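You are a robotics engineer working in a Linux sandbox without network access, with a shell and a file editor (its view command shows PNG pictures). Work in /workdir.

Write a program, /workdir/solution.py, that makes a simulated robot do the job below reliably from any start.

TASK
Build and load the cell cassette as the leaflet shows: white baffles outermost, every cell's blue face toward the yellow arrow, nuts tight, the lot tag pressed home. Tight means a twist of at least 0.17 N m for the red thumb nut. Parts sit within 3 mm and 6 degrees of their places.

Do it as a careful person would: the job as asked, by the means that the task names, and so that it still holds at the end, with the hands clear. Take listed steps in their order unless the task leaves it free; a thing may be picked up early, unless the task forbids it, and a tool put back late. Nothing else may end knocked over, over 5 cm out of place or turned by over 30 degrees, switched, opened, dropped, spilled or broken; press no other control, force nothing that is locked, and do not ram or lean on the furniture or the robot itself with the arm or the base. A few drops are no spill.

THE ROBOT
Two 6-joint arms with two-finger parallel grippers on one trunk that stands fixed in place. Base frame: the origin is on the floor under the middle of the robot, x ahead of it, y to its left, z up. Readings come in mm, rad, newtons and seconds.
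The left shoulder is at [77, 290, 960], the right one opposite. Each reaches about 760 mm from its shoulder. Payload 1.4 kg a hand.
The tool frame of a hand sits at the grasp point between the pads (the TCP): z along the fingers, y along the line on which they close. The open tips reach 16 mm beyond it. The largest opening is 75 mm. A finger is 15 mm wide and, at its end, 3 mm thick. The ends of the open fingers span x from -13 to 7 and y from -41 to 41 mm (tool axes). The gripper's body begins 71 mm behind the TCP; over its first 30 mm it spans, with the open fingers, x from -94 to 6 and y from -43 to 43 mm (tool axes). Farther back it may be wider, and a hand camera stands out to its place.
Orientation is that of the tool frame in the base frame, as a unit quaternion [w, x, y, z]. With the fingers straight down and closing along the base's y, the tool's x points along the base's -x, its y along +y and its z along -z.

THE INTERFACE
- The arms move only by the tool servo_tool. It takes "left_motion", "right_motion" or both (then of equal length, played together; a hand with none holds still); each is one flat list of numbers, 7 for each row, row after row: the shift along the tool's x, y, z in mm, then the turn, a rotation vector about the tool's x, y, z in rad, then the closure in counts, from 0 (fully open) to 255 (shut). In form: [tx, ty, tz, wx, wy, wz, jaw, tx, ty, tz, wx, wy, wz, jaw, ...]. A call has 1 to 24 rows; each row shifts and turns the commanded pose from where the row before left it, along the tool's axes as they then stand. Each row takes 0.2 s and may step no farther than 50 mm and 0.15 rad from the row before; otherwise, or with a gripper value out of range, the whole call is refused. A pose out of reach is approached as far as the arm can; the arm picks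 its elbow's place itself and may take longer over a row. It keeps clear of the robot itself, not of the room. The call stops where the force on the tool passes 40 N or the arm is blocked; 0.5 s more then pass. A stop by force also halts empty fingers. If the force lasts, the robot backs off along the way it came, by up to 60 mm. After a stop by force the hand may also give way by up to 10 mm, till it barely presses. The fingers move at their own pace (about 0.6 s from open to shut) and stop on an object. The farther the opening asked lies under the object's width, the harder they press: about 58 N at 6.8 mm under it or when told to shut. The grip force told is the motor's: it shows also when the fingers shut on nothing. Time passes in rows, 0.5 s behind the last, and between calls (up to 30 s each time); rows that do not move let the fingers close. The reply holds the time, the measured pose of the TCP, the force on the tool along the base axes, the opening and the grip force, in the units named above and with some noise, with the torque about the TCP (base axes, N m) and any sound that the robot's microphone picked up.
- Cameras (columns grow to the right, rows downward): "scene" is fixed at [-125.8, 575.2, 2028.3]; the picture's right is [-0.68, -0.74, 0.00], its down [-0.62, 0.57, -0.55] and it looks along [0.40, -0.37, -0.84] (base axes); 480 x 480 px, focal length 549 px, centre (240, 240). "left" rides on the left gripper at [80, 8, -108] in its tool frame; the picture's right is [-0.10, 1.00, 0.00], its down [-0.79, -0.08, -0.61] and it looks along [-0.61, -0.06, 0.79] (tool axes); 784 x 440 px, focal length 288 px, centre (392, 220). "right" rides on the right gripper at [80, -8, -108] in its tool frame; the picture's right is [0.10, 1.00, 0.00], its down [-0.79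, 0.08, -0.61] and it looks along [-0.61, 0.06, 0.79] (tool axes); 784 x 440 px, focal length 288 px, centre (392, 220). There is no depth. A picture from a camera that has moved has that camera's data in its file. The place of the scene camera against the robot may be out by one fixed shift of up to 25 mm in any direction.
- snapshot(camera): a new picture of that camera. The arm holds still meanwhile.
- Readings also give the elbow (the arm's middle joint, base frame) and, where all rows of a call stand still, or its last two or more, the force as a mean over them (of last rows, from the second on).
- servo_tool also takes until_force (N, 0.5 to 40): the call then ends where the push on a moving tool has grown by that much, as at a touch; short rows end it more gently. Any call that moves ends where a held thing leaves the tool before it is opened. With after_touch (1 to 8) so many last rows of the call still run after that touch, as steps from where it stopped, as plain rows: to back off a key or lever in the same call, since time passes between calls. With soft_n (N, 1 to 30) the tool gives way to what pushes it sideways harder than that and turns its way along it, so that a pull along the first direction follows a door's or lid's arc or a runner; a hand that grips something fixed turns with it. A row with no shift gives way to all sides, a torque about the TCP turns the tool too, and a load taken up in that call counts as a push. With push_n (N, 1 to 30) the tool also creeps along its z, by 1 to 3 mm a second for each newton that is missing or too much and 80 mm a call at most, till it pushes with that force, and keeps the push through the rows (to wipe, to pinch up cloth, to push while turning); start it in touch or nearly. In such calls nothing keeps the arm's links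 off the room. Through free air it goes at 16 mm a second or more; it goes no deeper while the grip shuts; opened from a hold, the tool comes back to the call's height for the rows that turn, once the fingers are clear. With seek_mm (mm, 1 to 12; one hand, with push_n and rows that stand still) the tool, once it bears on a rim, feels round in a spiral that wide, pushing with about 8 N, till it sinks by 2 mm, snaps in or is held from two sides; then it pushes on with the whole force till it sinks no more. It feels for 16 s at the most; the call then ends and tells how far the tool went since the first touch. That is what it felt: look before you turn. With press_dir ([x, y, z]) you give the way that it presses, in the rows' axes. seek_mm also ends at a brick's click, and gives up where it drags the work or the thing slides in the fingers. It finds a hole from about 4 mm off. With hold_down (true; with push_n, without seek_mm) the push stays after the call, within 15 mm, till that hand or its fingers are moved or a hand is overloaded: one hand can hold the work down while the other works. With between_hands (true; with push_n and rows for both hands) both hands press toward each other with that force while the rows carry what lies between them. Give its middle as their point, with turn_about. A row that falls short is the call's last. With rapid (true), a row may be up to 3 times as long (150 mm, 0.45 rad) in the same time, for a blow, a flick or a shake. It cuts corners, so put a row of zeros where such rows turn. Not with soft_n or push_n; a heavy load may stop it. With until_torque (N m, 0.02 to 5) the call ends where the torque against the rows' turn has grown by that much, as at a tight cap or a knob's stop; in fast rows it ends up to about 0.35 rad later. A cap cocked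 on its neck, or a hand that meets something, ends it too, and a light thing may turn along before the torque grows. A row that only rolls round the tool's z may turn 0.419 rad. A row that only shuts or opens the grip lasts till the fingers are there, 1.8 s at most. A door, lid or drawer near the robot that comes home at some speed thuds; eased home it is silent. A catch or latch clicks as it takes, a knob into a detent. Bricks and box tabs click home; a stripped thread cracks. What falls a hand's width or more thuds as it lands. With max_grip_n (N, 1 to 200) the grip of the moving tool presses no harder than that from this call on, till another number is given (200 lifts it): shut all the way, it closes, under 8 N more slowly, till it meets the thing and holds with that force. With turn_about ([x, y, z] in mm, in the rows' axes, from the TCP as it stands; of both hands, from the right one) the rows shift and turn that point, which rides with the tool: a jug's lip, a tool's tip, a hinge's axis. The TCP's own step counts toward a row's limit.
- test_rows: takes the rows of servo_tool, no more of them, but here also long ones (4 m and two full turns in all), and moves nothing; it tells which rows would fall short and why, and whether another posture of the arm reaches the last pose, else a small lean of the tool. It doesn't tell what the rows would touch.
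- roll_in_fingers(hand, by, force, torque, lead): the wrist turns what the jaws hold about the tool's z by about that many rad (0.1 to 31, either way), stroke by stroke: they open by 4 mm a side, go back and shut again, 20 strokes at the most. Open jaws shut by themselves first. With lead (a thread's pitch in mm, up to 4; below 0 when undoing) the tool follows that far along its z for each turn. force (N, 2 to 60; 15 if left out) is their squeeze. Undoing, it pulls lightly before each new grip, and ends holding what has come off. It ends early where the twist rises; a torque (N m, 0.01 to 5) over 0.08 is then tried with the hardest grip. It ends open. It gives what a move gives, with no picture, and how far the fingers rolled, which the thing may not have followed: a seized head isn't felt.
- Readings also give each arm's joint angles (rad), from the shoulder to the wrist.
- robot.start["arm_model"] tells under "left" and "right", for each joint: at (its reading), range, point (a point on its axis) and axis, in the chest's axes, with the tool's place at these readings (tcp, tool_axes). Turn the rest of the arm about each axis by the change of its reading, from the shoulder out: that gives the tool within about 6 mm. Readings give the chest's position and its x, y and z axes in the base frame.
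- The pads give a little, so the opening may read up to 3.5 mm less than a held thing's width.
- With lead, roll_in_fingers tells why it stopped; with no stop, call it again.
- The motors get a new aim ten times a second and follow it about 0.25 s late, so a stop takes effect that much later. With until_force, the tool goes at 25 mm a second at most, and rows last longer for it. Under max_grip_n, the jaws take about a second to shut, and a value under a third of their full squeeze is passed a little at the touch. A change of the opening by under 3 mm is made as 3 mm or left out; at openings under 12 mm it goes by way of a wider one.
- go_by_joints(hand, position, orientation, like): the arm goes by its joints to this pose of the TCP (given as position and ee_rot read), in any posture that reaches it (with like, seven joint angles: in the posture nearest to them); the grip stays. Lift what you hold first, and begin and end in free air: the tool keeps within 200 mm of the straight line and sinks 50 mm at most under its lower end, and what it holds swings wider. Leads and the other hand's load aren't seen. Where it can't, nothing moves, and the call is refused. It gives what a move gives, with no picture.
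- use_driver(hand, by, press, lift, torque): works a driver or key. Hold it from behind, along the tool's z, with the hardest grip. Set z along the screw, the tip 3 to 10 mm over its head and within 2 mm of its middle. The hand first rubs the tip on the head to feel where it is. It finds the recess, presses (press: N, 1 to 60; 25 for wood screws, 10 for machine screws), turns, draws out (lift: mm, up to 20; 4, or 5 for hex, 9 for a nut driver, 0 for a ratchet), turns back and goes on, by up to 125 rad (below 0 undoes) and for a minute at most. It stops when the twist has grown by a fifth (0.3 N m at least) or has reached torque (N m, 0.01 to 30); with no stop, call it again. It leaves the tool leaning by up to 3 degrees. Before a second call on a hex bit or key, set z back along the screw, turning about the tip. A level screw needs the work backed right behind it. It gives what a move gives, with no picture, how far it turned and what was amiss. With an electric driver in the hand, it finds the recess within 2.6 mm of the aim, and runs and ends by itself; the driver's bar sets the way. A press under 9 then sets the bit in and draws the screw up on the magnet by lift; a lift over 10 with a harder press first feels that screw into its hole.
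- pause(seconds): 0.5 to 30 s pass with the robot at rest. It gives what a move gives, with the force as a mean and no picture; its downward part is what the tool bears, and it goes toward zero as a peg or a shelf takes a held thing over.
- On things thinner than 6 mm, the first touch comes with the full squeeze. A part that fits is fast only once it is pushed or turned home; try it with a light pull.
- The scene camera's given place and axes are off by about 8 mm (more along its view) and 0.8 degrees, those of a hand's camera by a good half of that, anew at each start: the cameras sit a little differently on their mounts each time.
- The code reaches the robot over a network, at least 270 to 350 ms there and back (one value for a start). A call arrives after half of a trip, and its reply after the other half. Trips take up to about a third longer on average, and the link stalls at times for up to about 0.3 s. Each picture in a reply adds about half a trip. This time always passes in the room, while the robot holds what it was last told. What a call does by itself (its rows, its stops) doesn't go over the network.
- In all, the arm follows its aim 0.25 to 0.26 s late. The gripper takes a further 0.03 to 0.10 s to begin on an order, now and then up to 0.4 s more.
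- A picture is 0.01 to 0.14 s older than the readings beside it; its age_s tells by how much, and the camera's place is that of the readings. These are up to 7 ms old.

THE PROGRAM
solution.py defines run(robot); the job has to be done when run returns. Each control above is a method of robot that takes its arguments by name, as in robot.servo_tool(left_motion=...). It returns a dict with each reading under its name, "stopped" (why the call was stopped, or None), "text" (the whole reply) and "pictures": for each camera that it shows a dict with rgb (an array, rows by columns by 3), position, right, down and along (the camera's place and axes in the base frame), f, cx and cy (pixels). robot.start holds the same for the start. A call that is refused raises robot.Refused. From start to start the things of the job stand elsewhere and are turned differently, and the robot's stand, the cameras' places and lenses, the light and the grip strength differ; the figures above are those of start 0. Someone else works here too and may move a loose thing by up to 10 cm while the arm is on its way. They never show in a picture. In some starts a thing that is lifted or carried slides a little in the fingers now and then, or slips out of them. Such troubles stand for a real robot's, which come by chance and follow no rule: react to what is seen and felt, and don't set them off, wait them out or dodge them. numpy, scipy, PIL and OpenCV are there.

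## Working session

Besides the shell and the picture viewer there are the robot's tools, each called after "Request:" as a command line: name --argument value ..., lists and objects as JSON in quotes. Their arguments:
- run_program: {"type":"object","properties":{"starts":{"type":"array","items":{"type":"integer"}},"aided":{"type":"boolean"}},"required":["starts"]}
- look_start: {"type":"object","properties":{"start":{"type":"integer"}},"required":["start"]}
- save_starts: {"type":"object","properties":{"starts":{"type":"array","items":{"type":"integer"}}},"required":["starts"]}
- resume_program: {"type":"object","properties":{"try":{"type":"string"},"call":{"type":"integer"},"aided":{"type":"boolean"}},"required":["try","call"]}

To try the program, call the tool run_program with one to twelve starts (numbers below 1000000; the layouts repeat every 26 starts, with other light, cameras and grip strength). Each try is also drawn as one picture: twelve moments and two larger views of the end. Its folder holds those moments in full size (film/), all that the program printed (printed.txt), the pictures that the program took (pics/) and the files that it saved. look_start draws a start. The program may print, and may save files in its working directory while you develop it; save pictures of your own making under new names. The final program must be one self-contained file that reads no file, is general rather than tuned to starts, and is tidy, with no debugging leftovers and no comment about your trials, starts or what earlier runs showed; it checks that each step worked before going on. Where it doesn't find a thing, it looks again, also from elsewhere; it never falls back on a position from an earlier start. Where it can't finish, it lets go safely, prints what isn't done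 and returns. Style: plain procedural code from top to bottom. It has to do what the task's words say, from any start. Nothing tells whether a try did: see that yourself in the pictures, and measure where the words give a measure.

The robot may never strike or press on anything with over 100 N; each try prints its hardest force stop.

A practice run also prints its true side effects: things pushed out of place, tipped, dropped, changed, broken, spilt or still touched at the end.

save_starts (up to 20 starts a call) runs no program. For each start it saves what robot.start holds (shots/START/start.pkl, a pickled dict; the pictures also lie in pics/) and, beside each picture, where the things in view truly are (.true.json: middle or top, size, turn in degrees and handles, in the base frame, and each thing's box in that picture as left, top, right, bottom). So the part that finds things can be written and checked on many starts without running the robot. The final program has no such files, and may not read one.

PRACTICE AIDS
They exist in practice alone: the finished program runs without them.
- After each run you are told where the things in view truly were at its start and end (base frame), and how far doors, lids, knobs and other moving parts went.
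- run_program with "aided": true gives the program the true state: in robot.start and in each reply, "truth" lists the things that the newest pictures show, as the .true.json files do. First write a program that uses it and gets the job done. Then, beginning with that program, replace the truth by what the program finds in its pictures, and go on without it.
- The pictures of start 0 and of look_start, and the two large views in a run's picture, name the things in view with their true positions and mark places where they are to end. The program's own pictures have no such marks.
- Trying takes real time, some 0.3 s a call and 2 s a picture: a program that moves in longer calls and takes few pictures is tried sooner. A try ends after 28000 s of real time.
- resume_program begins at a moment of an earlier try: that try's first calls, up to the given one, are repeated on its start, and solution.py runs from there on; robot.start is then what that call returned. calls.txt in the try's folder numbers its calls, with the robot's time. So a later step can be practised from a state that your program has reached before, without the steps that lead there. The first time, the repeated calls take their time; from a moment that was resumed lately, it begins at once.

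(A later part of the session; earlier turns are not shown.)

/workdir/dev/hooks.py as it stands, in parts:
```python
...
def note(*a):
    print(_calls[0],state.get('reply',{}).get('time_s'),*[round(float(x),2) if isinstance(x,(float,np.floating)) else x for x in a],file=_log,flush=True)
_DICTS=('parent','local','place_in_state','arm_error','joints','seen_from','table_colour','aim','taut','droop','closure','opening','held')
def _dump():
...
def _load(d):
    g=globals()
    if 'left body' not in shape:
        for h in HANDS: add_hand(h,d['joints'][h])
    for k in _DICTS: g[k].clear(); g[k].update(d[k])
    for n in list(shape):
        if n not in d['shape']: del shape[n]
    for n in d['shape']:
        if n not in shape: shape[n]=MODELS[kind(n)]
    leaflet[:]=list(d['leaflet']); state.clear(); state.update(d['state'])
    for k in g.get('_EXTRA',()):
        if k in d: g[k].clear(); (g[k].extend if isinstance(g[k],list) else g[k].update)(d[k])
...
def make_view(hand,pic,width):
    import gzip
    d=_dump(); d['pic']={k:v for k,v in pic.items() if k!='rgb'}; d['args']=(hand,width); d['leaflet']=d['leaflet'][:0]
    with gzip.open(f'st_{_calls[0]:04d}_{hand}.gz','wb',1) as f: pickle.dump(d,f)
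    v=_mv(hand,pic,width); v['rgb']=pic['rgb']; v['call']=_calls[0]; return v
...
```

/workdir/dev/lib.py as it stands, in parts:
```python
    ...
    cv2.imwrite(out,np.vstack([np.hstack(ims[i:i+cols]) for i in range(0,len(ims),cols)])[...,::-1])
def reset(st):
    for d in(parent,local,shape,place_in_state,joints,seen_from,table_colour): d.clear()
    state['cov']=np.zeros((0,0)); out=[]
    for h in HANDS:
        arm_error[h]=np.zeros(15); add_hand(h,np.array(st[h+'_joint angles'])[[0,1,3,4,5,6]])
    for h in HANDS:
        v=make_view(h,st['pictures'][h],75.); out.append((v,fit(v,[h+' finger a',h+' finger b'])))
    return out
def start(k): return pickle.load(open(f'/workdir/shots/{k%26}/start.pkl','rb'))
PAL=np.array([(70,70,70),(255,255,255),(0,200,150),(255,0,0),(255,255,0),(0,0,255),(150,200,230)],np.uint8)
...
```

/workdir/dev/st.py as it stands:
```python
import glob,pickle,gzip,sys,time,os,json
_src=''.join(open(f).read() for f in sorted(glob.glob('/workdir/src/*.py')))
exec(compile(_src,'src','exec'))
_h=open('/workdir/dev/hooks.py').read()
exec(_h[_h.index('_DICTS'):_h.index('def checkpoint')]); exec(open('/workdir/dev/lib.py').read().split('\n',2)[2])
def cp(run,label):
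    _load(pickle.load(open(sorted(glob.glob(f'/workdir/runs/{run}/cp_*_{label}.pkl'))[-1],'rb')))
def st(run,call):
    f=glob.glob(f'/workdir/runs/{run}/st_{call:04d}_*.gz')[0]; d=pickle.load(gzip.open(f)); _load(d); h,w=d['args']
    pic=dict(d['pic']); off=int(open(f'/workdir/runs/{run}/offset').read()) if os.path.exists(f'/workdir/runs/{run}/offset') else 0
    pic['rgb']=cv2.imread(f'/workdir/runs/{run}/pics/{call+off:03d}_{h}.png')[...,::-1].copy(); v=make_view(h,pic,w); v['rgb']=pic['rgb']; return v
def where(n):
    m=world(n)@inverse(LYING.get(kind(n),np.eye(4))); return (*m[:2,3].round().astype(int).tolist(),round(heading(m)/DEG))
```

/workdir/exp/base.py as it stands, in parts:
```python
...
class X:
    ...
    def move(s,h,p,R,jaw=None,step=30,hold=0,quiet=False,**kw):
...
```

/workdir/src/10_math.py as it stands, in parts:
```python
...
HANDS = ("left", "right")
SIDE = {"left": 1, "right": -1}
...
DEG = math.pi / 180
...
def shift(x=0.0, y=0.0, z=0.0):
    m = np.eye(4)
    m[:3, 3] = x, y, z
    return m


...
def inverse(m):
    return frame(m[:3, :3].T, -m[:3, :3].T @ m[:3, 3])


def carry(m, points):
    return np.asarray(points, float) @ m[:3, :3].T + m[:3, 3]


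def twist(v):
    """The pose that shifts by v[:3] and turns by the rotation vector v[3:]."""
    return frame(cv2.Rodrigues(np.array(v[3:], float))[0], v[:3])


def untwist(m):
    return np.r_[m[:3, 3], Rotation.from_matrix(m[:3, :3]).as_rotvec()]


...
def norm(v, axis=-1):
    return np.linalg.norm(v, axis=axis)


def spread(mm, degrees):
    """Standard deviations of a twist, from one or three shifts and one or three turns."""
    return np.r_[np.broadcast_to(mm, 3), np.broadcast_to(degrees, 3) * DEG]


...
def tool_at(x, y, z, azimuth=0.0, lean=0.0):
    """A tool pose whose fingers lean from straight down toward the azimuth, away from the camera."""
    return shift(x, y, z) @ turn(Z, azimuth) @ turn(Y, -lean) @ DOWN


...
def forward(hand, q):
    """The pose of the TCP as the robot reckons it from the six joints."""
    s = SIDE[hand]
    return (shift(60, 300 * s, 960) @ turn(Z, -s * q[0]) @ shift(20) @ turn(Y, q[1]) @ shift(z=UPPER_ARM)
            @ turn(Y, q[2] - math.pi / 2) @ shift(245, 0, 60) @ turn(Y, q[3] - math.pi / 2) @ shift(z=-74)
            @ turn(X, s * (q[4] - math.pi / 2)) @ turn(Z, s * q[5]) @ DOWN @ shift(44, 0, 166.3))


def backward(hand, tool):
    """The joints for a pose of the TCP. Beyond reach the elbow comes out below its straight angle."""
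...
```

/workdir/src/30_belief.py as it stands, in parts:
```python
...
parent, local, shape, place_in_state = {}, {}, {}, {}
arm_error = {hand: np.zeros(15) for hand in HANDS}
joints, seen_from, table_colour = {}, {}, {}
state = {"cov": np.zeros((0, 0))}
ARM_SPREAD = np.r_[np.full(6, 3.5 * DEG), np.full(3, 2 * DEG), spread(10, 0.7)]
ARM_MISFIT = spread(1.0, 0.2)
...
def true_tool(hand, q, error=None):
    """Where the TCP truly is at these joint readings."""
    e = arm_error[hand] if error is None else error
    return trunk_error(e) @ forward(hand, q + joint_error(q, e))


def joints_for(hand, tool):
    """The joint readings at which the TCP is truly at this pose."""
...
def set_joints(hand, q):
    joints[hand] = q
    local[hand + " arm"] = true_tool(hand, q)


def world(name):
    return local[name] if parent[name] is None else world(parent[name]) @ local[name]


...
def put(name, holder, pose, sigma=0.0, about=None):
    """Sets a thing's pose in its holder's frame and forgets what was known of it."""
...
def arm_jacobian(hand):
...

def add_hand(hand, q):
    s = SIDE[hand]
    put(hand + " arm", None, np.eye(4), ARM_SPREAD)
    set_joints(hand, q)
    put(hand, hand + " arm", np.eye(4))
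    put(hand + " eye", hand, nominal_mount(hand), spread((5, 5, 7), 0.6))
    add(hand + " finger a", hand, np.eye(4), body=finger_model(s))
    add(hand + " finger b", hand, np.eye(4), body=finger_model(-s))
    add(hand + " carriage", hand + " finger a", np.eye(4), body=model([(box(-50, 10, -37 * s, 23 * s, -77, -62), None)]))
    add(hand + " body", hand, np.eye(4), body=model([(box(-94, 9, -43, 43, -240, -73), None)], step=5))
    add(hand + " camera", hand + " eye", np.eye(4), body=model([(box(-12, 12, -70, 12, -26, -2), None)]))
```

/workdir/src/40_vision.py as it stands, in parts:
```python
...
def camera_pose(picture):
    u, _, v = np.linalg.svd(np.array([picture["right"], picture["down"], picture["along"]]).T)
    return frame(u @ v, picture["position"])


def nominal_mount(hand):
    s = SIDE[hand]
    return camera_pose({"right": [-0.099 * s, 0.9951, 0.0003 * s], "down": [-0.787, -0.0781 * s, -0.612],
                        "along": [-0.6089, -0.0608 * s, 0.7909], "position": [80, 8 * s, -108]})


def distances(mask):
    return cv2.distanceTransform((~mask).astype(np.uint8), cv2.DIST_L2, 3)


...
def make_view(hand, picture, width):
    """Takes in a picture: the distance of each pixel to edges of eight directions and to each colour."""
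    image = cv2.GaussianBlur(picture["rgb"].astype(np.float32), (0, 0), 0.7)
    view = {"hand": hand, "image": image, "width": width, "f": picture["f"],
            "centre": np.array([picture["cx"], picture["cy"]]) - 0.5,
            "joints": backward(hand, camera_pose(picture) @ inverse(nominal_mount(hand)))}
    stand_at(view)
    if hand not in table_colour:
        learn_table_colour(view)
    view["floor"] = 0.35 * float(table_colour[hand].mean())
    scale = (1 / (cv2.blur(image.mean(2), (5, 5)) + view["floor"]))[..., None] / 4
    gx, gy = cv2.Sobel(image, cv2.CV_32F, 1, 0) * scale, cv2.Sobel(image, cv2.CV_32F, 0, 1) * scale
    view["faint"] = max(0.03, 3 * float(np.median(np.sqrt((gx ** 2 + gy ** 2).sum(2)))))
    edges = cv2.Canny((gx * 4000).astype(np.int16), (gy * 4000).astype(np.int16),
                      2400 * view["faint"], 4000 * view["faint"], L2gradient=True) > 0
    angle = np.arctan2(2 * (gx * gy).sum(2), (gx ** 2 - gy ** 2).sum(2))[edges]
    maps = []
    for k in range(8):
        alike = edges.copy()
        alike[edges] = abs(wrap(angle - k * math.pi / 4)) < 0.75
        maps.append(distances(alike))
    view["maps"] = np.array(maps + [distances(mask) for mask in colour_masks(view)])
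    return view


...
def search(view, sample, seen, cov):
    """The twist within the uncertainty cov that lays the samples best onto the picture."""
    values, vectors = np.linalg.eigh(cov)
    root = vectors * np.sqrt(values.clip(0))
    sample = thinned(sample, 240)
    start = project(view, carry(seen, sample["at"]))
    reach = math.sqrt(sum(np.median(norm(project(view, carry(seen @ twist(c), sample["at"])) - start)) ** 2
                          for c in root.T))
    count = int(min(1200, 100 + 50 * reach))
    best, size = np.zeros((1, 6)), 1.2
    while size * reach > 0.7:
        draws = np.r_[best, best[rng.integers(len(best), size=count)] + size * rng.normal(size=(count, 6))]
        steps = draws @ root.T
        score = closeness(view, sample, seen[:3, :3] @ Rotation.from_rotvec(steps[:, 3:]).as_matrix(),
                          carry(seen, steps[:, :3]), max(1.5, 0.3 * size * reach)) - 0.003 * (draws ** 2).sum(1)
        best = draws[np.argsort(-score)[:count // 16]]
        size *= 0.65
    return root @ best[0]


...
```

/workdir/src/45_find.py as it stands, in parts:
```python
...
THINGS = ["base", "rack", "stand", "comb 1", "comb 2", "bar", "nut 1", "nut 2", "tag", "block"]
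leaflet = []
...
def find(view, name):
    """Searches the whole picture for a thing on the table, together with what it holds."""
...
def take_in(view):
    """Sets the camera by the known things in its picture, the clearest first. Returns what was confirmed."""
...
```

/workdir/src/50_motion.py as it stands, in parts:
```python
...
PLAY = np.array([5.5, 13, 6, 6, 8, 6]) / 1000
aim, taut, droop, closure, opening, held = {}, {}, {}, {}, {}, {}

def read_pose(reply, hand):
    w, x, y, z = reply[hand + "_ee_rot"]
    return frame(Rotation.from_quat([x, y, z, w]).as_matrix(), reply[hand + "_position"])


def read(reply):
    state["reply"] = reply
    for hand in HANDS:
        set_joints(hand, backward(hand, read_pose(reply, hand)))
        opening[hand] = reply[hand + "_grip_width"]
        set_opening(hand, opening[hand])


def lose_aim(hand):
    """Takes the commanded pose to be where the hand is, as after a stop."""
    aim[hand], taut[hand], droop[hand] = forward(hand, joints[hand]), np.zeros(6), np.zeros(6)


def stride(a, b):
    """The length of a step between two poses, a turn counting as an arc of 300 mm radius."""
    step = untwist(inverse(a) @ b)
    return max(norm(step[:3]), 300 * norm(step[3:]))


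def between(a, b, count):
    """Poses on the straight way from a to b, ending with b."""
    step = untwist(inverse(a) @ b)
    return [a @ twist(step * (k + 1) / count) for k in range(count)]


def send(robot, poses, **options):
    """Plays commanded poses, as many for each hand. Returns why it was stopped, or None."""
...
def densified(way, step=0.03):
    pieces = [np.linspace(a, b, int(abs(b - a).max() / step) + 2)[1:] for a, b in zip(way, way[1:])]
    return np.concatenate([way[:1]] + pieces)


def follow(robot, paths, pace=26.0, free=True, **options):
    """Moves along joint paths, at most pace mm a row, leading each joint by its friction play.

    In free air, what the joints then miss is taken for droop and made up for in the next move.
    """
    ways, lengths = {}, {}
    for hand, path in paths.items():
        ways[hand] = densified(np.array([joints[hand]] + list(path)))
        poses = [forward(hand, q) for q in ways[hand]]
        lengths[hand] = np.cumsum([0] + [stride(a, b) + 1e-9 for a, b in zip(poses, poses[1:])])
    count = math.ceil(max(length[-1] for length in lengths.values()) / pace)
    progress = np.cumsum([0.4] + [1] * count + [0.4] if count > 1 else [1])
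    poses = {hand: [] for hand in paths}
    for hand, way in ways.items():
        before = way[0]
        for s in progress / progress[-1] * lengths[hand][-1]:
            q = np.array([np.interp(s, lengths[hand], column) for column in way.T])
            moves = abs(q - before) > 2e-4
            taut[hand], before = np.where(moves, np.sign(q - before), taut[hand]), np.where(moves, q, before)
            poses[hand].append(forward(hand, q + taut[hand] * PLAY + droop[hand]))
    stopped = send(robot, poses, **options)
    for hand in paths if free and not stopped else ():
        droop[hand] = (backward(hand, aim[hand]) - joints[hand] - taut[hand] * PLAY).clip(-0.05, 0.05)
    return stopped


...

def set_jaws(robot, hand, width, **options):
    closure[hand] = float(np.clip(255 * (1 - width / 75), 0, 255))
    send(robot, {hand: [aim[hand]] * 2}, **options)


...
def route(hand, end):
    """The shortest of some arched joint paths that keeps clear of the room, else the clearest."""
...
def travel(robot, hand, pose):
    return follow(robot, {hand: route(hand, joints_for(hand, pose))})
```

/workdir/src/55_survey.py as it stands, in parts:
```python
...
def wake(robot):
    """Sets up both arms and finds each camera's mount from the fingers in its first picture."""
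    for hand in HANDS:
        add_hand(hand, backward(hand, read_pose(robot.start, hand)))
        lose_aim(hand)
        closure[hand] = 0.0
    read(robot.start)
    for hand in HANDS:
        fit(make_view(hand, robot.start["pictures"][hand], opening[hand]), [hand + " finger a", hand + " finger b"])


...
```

```bash
cd /workdir && python3 - <<'E'
s=open('src/30_belief.py').read()
s=s.replace("spread(10, 0.7)]","spread(40, 0.5)]")
s=s.replace('''def add_hand(hand, q):
    s = SIDE[hand]
    put(hand + " arm", None, np.eye(4), ARM_SPREAD)
    set_joints(hand, q)
''','''def add_hand(hand):
    """Sets up an arm, whose errors may turn the tool by degrees but shift the TCP only a little."""
    s = SIDE[hand]
    put(hand + " arm", None, np.eye(4), ARM_SPREAD)
    set_joints(hand, backward(hand, tool_at(400, 220 * s, 860)))
    cov, slope = state["cov"][-15:, -15:], arm_jacobian(hand)[:3]
    cov -= cov @ slope.T @ np.linalg.solve(slope @ cov @ slope.T + 7 ** 2 * np.eye(3), slope @ cov)
''')
s=s.replace("joints, seen_from, table_colour = {}, {}, {}","joints, seen_from, table_colour, listed_mount = {}, {}, {}, {}")
open('src/30_belief.py','w').write(s)
s=open('src/40_vision.py').read()
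a=s.index('def nominal_mount'); b=s.index('def distances')
s=s[:a]+s[b:]
s=s.replace("inverse(nominal_mount(hand))","inverse(listed_mount[hand])")
open('src/40_vision.py','w').write(s)
s=open('src/30_belief.py').read()
s=s.replace("nominal_mount(hand)","listed_mount[hand]")
open('src/30_belief.py','w').write(s)
s=open('src/55_survey.py').read()
s=s.replace('''        add_hand(hand, backward(hand, read_pose(robot.start, hand)))
        lose_aim(hand)
        closure[hand] = 0.0
    read(robot.start)
    for hand in HANDS:
''','''        listed_mount[hand] = inverse(read_pose(robot.start, hand)) @ camera_pose(robot.start["pictures"][hand])
        add_hand(hand)
    read(robot.start)
    for hand in HANDS:
        lose_aim(hand)
        closure[hand] = 0.0
''')
open('src/55_survey.py','w').write(s)
s=open('src/45_find.py').read()
s=s.replace('''        size *= 0.65
    return best
''','''        size *= 0.65
    return best + [place + (0, 0, math.pi) for place in best[:2]]
''')
open('src/45_find.py','w').write(s)

s=open('src/50_motion.py').read()
s=s.replace("aim, taut, droop, closure, opening, held = {}, {}, {}, {}, {}, {}","aim, meant, taut, droop, closure, opening, held = {}, {}, {}, {}, {}, {}, {}")
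s=s.replace('''    aim[hand], taut[hand], droop[hand] = forward(hand, joints[hand]), np.zeros(6), np.zeros(6)''','''    aim[hand], meant[hand] = forward(hand, joints[hand]), joints[hand]
    taut[hand], droop[hand] = np.zeros(6), np.zeros(6)''')
a=s.index('def follow'); b=s.index('def set_jaws')
s=s[:a]+'''def led(hand, q):
    """The pose to command for these joints: each is led by its friction play, the way it moves."""
    moves = (q - meant[hand]) * taut[hand] > 0
    moves |= abs(q - meant[hand]) > 0.002
    taut[hand], meant[hand] = np.where(moves, np.sign(q - meant[hand]), taut[hand]), np.where(moves, q, meant[hand])
    return forward(hand, meant[hand] + taut[hand] * PLAY + droop[hand])


def follow(robot, paths, pace=26.0, **options):
    """Moves one or both hands along joint paths, easing in and out, at most pace mm a row."""
    ways, lengths, poses = {}, {}, {}
    for hand, path in paths.items():
        ways[hand] = densified(np.array([meant[hand]] + list(path)))
        tools = [forward(hand, q) for q in ways[hand]]
        lengths[hand] = np.cumsum([0] + [stride(a, b) + 1e-9 for a, b in zip(tools, tools[1:])])
    progress = np.cumsum([0.4] + [1] * math.ceil(max(length[-1] for length in lengths.values()) / pace) + [0.4])
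    for hand, way in ways.items():
        rows = [np.interp(progress / progress[-1] * lengths[hand][-1], lengths[hand], column) for column in way.T]
        poses[hand] = [led(hand, q) for q in np.transpose(rows)]
    return send(robot, poses, **options)


def straight(hand, start, end):
    """The joint path that takes the TCP along a straight line between two true poses."""
    return [joints_for(hand, pose) for pose in between(start, end, int(stride(start, end) / 10) + 1)]


def slide(robot, hand, pose, pace=10.0, **options):
    return follow(robot, {hand: straight(hand, true_tool(hand, meant[hand]) @ local[hand], pose)}, pace, **options)


def learn_droop(hand):
    """What the joints miss in free air is made up for in the next move."""
    miss = untwist(inverse(forward(hand, joints[hand])) @ forward(hand, meant[hand]))
    miss[3:] -= miss[3:].clip(-0.002, 0.002) / 2
    change = backward(hand, forward(hand, joints[hand]) @ twist(miss)) - joints[hand]
    droop[hand], meant[hand] = (droop[hand] + change).clip(-0.06, 0.06), meant[hand]


def arrive(robot, hand, pose, within=0.5, tries=4):
    """Comes to a pose from a short run-up above it, so that friction acts on each joint as before.

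    This is repeated until the readings say that the TCP is there.
    """
    end = joints_for(hand, pose)
    run_up = end - joints_for(hand, shift(z=8) @ pose)
    run_up = np.where(run_up < 0, -1, 1) * abs(run_up).clip(0.012, 0.04)
    for _ in range(tries):
        back = [led(hand, q) for q in np.linspace(meant[hand], end - run_up, 3)[1:]]
        if send(robot, {hand: back + [led(hand, end - run_up * k) for k in (1, 0.7, 0.4, 0.15, 0, 0)]}):
            return
        learn_droop(hand)
        miss = untwist(inverse(world(hand)) @ pose)
        note("arrive", hand, miss * (1, 1, 1, 1e3, 1e3, 1e3))
        if norm(miss[:3]) < within and norm(miss[3:]) < within / 150 + 0.003:
            return


'''+s[b:]
s=s.replace("    droop[hand], meant[hand] = (droop[hand] + change).clip(-0.06, 0.06), meant[hand]","    droop[hand] = (droop[hand] + change).clip(-0.06, 0.06)")
s=s.replace('''    return follow(robot, {hand: route(hand, joints_for(hand, pose))})''','''    stopped = follow(robot, {hand: route(hand, joints_for(hand, pose))})
    if not stopped:
        learn_droop(hand)
    return stopped''')
open('src/50_motion.py','w').write(s)
s=open('dev/hooks.py').read()
s=s.replace("'aim','taut'","'listed_mount','aim','meant','taut'").replace('''        for h in HANDS: add_hand(h,d['joints'][h])''','''        listed_mount.update(d['listed_mount'])
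        for h in HANDS: add_hand(h)''')
open('dev/hooks.py','w').write(s)
s=open('dev/lib.py').read()
a=s.index('def reset'); b=s.index('def start')
s=s[:a]+'''def reset(st):
    for d in(parent,local,shape,place_in_state,joints,seen_from,table_colour): d.clear()
    state['cov']=np.zeros((0,0)); leaflet.clear()
    for h in HANDS: arm_error[h]=np.zeros(15)
    import types; wake(types.SimpleNamespace(start=st))
'''+s[b:]
open('dev/lib.py','w').write(s)
E
cat > dev/replay_survey.py <<'E'
exec(open('/workdir/dev/st.py').read())
VERB=int(sys.argv[1])
for run in sys.argv[2:]:
    k=int(run.split('start')[1]); s0=start(k); reset(s0)
    for f in sorted(glob.glob(f'runs/{run}/st_*.gz'))[2:10]:
        d=pickle.load(gzip.open(f)); h,w=d['args']; pic=dict(d['pic']); pic['rgb']=cv2.imread(f'runs/{run}/pics/{int(f.split("_")[-2]):03d}_{h}.png')[...,::-1].copy()
        view=make_view(h,pic,w); c=take_in(view)
        for name in THINGS:
            if name not in shape and (name == "base" or "base" in shape): find(view, name)
    T={t['name']:t for f in glob.glob(f'shots/{k}/pics/*.true.json') for t in (lambda j:j if isinstance(j,list) else j['things'])(json.load(open(f)))}
    print(k,{n:where(n) for n in THINGS if n in shape},'base err',(carry(world('base'),(-13,0,0))[:2]-T['cassette base']['centre'][:2]).round(),[(arm_error[h][:6]/DEG).round(1) for h in HANDS])
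E
ls runs/013_start0/pics | head -8; ls runs/013_start0/st_* | head -4; python3 dev/replay_survey.py 0 013_start{0,1,2,3}
```

```text
000_left.json
000_left.png
000_right.json
000_right.png
000_scene.json
000_scene.png
003_left.json
003_left.png
runs/013_start0/st_0000_left.gz
runs/013_start0/st_0000_right.gz
runs/013_start0/st_0003_left.gz
runs/013_start0/st_0005_left.gz[ WARN:0@10.196] global loadsave.cpp:275 findDecoder imread_('runs/013_start0/pics/005_left.png'): can't open/read file: check file path/integrity
Traceback (most recent call last):
  File "/workdir/dev/replay_survey.py", line 6, in <module>
    d=pickle.load(gzip.open(f)); h,w=d['args']; pic=dict(d['pic']); pic['rgb']=cv2.imread(f'runs/{run}/pics/{int(f.split("_")[-2]):03d}_{h}.png')[...,::-1].copy()
                                                                               ~~~~~~~~~~~~~~~~~~~~~~~~~~~~~~~~~~~~~~~~~~~~~~~~~~~~~~~~~~~~~~~~~~^^^^^^^^^^
TypeError: 'NoneType' object is not subscriptable
```

```bash
cd /workdir && ls && wc -l src/*.py dev/*.py exp/*.py
```

```text
build.py
crop.py
dev
exp
fitgeo.py
g1.pkl
g2.pkl
geo.py
kin.py
kin0.py
mdl.py
mont.py
pics
runs
shots
solution.py
src
start0
t1.py
t10.py
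t2.py
t3.py
t4.py
t5.py
t6.py
t7.py
t8.py
t9.py
top.py
v
  142 src/10_math.py
  140 src/20_shapes.py
  165 src/30_belief.py
  260 src/40_vision.py
  136 src/45_find.py
  197 src/50_motion.py
   54 src/55_survey.py
   29 dev/bun.py
   57 dev/dims.py
   37 dev/fing.py
   52 dev/hooks.py
   27 dev/lib.py
   21 dev/mock.py
   44 dev/par.py
   11 dev/replay_survey.py
   13 dev/st.py
   63 exp/base.py
   17 exp/e1.py
   37 exp/e2.py
   23 exp/e3.py
   24 exp/e4.py
   22 exp/e5.py
   13 exp/e6.py
   16 exp/e7.py
 1600 total
```

```bash
cd /workdir && cat src/0*.py src/10_math.py src/20_shapes.py
```

```text
"""Builds and loads the cell cassette.

Every part has a small model made of convex solids. The hand cameras fit these models to the edges
and colours in their pictures, and one Kalman filter keeps the poses of the parts together with the
errors of the arms and of the camera mounts. Lengths are in mm, angles in rad unless they say
otherwise, and a pose is a 4 x 4 matrix.
"""
import itertools
import math

import cv2
import numpy as np
from scipy.spatial import ConvexHull
from scipy.spatial.transform import Rotation

HANDS = ("left", "right")
SIDE = {"left": 1, "right": -1}
OTHER = {"left": "right", "right": "left"}
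TABLE = 740.0
DEG = math.pi / 180
X, Y, Z = 0, 1, 2
rng = np.random.default_rng(0)


# ---------------------------------------------------------------- poses

def frame(rot, at):
    m = np.eye(4)
    m[:3, :3], m[:3, 3] = rot, at
    return m


def shift(x=0.0, y=0.0, z=0.0):
    m = np.eye(4)
    m[:3, 3] = x, y, z
    return m


def turn(axis, angle):
    i, j = (axis + 1) % 3, (axis + 2) % 3
    m = np.eye(4)
    m[i, i] = m[j, j] = math.cos(angle)
    m[j, i] = math.sin(angle)
    m[i, j] = -m[j, i]
    return m


def on_table(x, y, yaw):
    return shift(x, y, TABLE) @ turn(Z, yaw)


def inverse(m):
    return frame(m[:3, :3].T, -m[:3, :3].T @ m[:3, 3])


def carry(m, points):
    return np.asarray(points, float) @ m[:3, :3].T + m[:3, 3]


def twist(v):
    """The pose that shifts by v[:3] and turns by the rotation vector v[3:]."""
    return frame(cv2.Rodrigues(np.array(v[3:], float))[0], v[:3])


def untwist(m):
    return np.r_[m[:3, 3], Rotation.from_matrix(m[:3, :3]).as_rotvec()]


def adjoint(m):
    """Carries a small twist from the frame m into the frame in which m is given."""
    a = np.zeros((6, 6))
    a[:3, :3] = a[3:, 3:] = m[:3, :3]
    a[:3, 3:] = np.cross(m[:3, 3], m[:3, :3].T).T
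    return a


def heading(m):
    return math.atan2(m[1, 0], m[0, 0])


def wrap(angle):
    return (angle + math.pi) % (2 * math.pi) - math.pi


def norm(v, axis=-1):
    return np.linalg.norm(v, axis=axis)


def spread(mm, degrees):
    """Standard deviations of a twist, from one or three shifts and one or three turns."""
    return np.r_[np.broadcast_to(mm, 3), np.broadcast_to(degrees, 3) * DEG]


DOWN = turn(Y, math.pi)


def tool_at(x, y, z, azimuth=0.0, lean=0.0):
    """A tool pose whose fingers lean from straight down toward the azimuth, away from the camera."""
    return shift(x, y, z) @ turn(Z, azimuth) @ turn(Y, -lean) @ DOWN


# ---------------------------------------------------------------- kinematics

UPPER_ARM, FOREARM, FOREARM_BEND = 264.0, math.hypot(245, 60), math.atan2(60, 245)
LOWEST = np.array([-2.0, -1.3, 0.42, -1.38, 0.2, -1.92])
HIGHEST = np.array([2.4, 1.9, 2.8, 1.40, 2.94, 1.92])


def forward(hand, q):
    """The pose of the TCP as the robot reckons it from the six joints."""
    s = SIDE[hand]
    return (shift(60, 300 * s, 960) @ turn(Z, -s * q[0]) @ shift(20) @ turn(Y, q[1]) @ shift(z=UPPER_ARM)
            @ turn(Y, q[2] - math.pi / 2) @ shift(245, 0, 60) @ turn(Y, q[3] - math.pi / 2) @ shift(z=-74)
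            @ turn(X, s * (q[4] - math.pi / 2)) @ turn(Z, s * q[5]) @ DOWN @ shift(44, 0, 166.3))


def backward(hand, tool):
    """The joints for a pose of the TCP. Beyond reach the elbow comes out below its straight angle."""
    s = SIDE[hand]
    tx, tz = tool[:3, 0], tool[:3, 2]
    wx, wy, wz = tool[:3, 3] - 44 * tx - 166.3 * tz - (60, 300 * s, 960)
    azimuth = math.atan2(wy, wx)
    ca, sa = math.cos(azimuth), math.sin(azimuth)
    side = math.asin(max(-1.0, min(1.0, ca * tz[1] - sa * tz[0])))
    pitch = math.atan2(-ca * tz[0] - sa * tz[1], -tz[2])
    cp, sp = math.cos(pitch), math.sin(pitch)
    out, up = math.hypot(wx, wy) + 74 * sp - 20, wz + 74 * cp
    cosine = (out ** 2 + up ** 2 - UPPER_ARM ** 2 - FOREARM ** 2) / (2 * UPPER_ARM * FOREARM)
    bend = math.acos(max(-1.0, min(1.0, cosine)))
    shoulder = math.atan2(out, up) - math.atan2(FOREARM * math.sin(bend), UPPER_ARM + FOREARM * math.cos(bend))
    elbow = bend + FOREARM_BEND - max(0.0, cosine - 1)
    level = np.array([-cp * ca, -cp * sa, sp])
    across = tx[0] * (tz[1] * level[2] - tz[2] * level[1]) + tx[1] * (tz[2] * level[0] - tz[0] * level[2]) \
        + tx[2] * (tz[0] * level[1] - tz[1] * level[0])
    roll = math.atan2(across, tx @ level)
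    return np.array([-s * azimuth, shoulder, elbow, pitch + math.pi - shoulder - elbow,
                     math.pi / 2 + s * side, -s * roll])


def leeway(q):
    """How far the joints stay inside their working range."""
    return min((q - LOWEST).min(), (HIGHEST - q).min())


# ---------------------------------------------------------------- models

COLOURS = ("dark", "white", "teal", "red", "yellow", "blue", "table", "grey")


def box(x0, x1, y0, y1, z0, z1):
    return list(itertools.product((x0, x1), (y0, y1), (z0, z1)))


def slab(x, y, z0, z1):
    return box(-x, x, -y, y, z0, z1)


def tooth(x0, x1, y0, y1, z0, z1, cut0, cut1, rise):
    """A box whose top edges at both x ends are chamfered."""
    return box(x0, x1, y0, y1, z0, z1 - rise) + [(x, y, z1) for x in (x0 + cut0, x1 - cut1) for y in (y0, y1)]


def across(points):
    return [(y, x, z) for x, y, z in points]


def circle(x, y, z, radius, n=24):
    return [(x + radius * math.cos(a), y + radius * math.sin(a), z) for a in np.arange(n) * 2 * math.pi / n]


def rod(x, radius, z0, z1, n=24):
    return circle(x, 0, z0, radius, n) + circle(x, 0, z1, radius, n)


def teeth(y0, y1, z0, z1):
    """A row of teeth that leaves nine slots."""
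    return [tooth(max(22 * k + 2.5, -100), min(22 * k + 19.5, 100), y0, y1, z0, z1,
                  3 * (k > -5), 3 * (k < 4), 4) for k in range(-5, 5)]


def inside(planes, points, margin=1e-6):
    return (points @ planes[:, :3].T + planes[:, 3] < margin).all(1)


def skin(points, gap):
    """Points all over the surface of a convex solid, about a gap apart."""
    hull = ConvexHull(np.array(points, float))
    found = []
    for a, b, c in hull.points[hull.simplices]:
        n = math.ceil(max(norm(a - b), norm(b - c), norm(c - a)) / gap * 2)
        i, j = np.tril_indices(n + 1)
        found.append(a + np.outer(i / n, b - a) + np.outer(j / n, c - b))
    found = np.concatenate([hull.points] + found)
    return found[np.unique((found / gap).round(), axis=0, return_index=True)[1]]


def model(solids, marks=(), step=4.0, sharp=0.85):
    """Prepares a model from convex solids and drawn outlines, each given as (points, colour).

    A colour may be a dict by face normal. The edges are sampled; each sample has a probe inside
    both of its faces, where the picture should show that face's colour.
    """
    hulls = [ConvexHull(np.array(points, float)) for points, _ in solids]
    planes = [np.unique(hull.equations.round(7), axis=0) for hull in hulls]
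    lines = []
    for hull, (_, colour) in zip(hulls, solids):
        for i, j in np.ndindex(hull.neighbors.shape):
            other = hull.neighbors[i, j]
            normals = hull.equations[[i, other], :3]
            if other > i and normals[0] @ normals[1] < 0.99999:
                a, b = hull.points[np.delete(hull.simplices[i], j)]
                inward = np.cross(normals, b - a) / norm(b - a)
                inward *= -np.sign((inward * normals[::-1]).sum(1))[:, None]
                paint = [colour.get(tuple(n.round().astype(int))) if isinstance(colour, dict) else colour
                         for n in normals]
                inward *= np.minimum(((hull.points - a) @ inward.T).max(0) / 2, 7)[:, None]
                lines.append((a, b, normals, inward, paint, False))
    for points, colour in marks:
        points = np.array(points, float)
        for a, b in zip(points, np.roll(points, -1, 0)):
            inward = 2 * np.cross((0, 0, 1), b - a) / norm(b - a)
            lines.append((a, b, np.eye(3)[[2, 2]], np.array([inward, inward]), [colour, None], True))
    rows = []
    for a, b, normals, inward, paint, drawn in lines:
        n = max(1, round(norm(b - a) / step))
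        paint = [COLOURS.index(c) if c else -1 for c in paint]
        rows += [(a + (b - a) * (k + 0.5) / n, (b - a) / n, normals, inward, paint, drawn) for k in range(n)]
    at, along, normals, inward, paint, drawn = (np.array(column) for column in zip(*rows))
    ring = [at + 0.2 * (math.cos(a) * normals[:, 0] + math.sin(a) * inward[:, 0] / norm(inward[:, :1]))
            for a in np.arange(24) * math.pi / 12 + 0.01]
    buried = sum(np.any([inside(p, r) for p in planes], 0).astype(int) for r in ring)
    smooth = ~drawn & ((normals[:, 0] * normals[:, 1]).sum(1) > sharp)
    keep = drawn | (buried < 12) | (~smooth & (buried > 12) & (buried < 23))
    probes = at[:, None] + inward
    covered = np.any([inside(p, (probes + 0.2 * normals).reshape(-1, 3)) for p in planes], 0)
    paint[covered.reshape(-1, 2)] = -1
    boxes = np.array([(hull.min_bound, hull.max_bound) for hull in hulls])
    return {"at": at[keep], "along": along[keep], "normals": normals[keep], "probes": probes[keep],
            "paint": paint[keep], "smooth": smooth[keep], "planes": planes, "boxes": boxes,
            "low": boxes.min((0, 1)), "high": boxes.max((0, 1)), "solids": [hull.points for hull in hulls],
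            "skin": np.concatenate([skin(hull.points, 2.5 * step) for hull in hulls])}


def base_model():
    solids = [(box(-156, 130, -84, 84, 0, 10), "dark"), (box(-156, -126, -84, 84, 10, 16), "dark")]
    for k in (-1, 1):
        solids += [(t, None) for t in teeth(35 * k, 45 * k, 10, 20)]
        solids.append((rod(STUD * k, 3, 10, STUD_TOP - 0.6, 16), None))
        for x in (-STUD, STUD):
            solids.append((tooth(x + 6.5, x + 11.5, 48 * k, 72 * k, 10, 16, 2.5, 0, 3), None))
            solids.append((tooth(x - 11.5, x - 6.5, 48 * k, 72 * k, 10, 16, 0, 2.5, 3), None))
    label = [(-154, -5, 16.1), (-128, -5, 16.1), (-128, 45.4, 16.1), (-154, 45.4, 16.1)]
    return model(solids, [(label, "yellow"), (circle(*TAG_HOLE, 16.1, 4.4, 12), None)])


def finger_model(k):
    """A finger whose pad lies in the plane y = 0 and whose back is on the side k."""
    knuckle = [(9.2, 6.2 * k, -15.1), (9.2, 0, -15.1), (-20.9, 0, -7.4)]
    tip = [(8.2, 1.8 * k, 12.7), (8.2, 0, 12.7), (-3, 2 * k, 14.9), (-3, 0, 14.9), (-16.8, 0, -0.5), (-16.8, 3 * k, -0.5)]
    root = [(9.1, 22.1 * k, -52.8), (-50, 0, -52), (9.1, 22.1 * k, -61.7), (9.2, 0, -61.7), (-57, 0, -61.7),
            (-57, 22.1 * k, -61.7)]
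    return model([(tip + knuckle, "dark"), (knuckle + root, "dark")], step=2, sharp=-2)


STUD, STUD_TOP, PITCH, TAG_HOLE = 114.0, 101.0, 22.0, (-141.3, -55.3)
UP, FRONT, BACK = (0, 0, 1), (-1, 0, 0), (1, 0, 0)
MODELS = {
    "base": base_model(),
    "rack": model([(slab(104, 70, 0, 8), "dark")] + [(t, None) for k in (-1, 1) for t in teeth(40.5 * k, 50.5 * k, 8, 29)]),
    "stand": model([(slab(45, 60, 0, 8), "dark")] + [(box(x + 6.5 * i, x + 12.5 * i, 28 * k, 52 * k, 8, 23.5), "dark")
                                                     for x, i, k in itertools.product((-27, 27), (-1, 1), (-1, 1))]),
    "block": model([(slab(18, 18, 0, 16), "dark")], [(circle(0, 0, 16.1, 4.9, 12), None)], step=3),
    "end plate": model([(solid, {UP: "white"}) for solid in (
        slab(6, 84, 0, 44), across(tooth(-65, 65, -6, 6, 44, 66, 2, 2, 3)), across(tooth(76, 84, -6, 6, 44, 66, 2, 0, 3)),
        across(tooth(-84, -76, -6, 6, 44, 66, 0, 2, 3)))], [(circle(0, 0, 66.1, 3.5, 12), None)], step=3),
    "comb": model([(solid, "teal") for solid in [box(-124, 124, -8.9, 0.9, 0, 14)] + teeth(0.9, 9, 0, 14)], step=3),
    "cell": model([(slab(2, 64, 0, 64), {UP: "white", FRONT: "blue", BACK: "grey"})], step=3),
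    "baffle": model([(slab(2, 64, 0, 64), {UP: "white", FRONT: "grey", BACK: "grey"})], step=3),
    "bar": model([(slab(128, 11, 0, 10), "dark")], [(circle(k * STUD, 0, 10.1, 3.8, 12), None) for k in (-1, 1)]),
    "nut": model([(rod(0, 12.5, 5, 14), "red")], [(circle(0, 0, 14.1, 3.3, 12), None)], step=3),
    "tag": model([(rod(0, 8.3, 0, 13), "yellow"), (rod(0, 3.8, -9, 0, 16) + circle(0, 0, -11, 2.4, 16), "yellow")], step=2),
}cat: 'src/0*.py': No such file or directory
```

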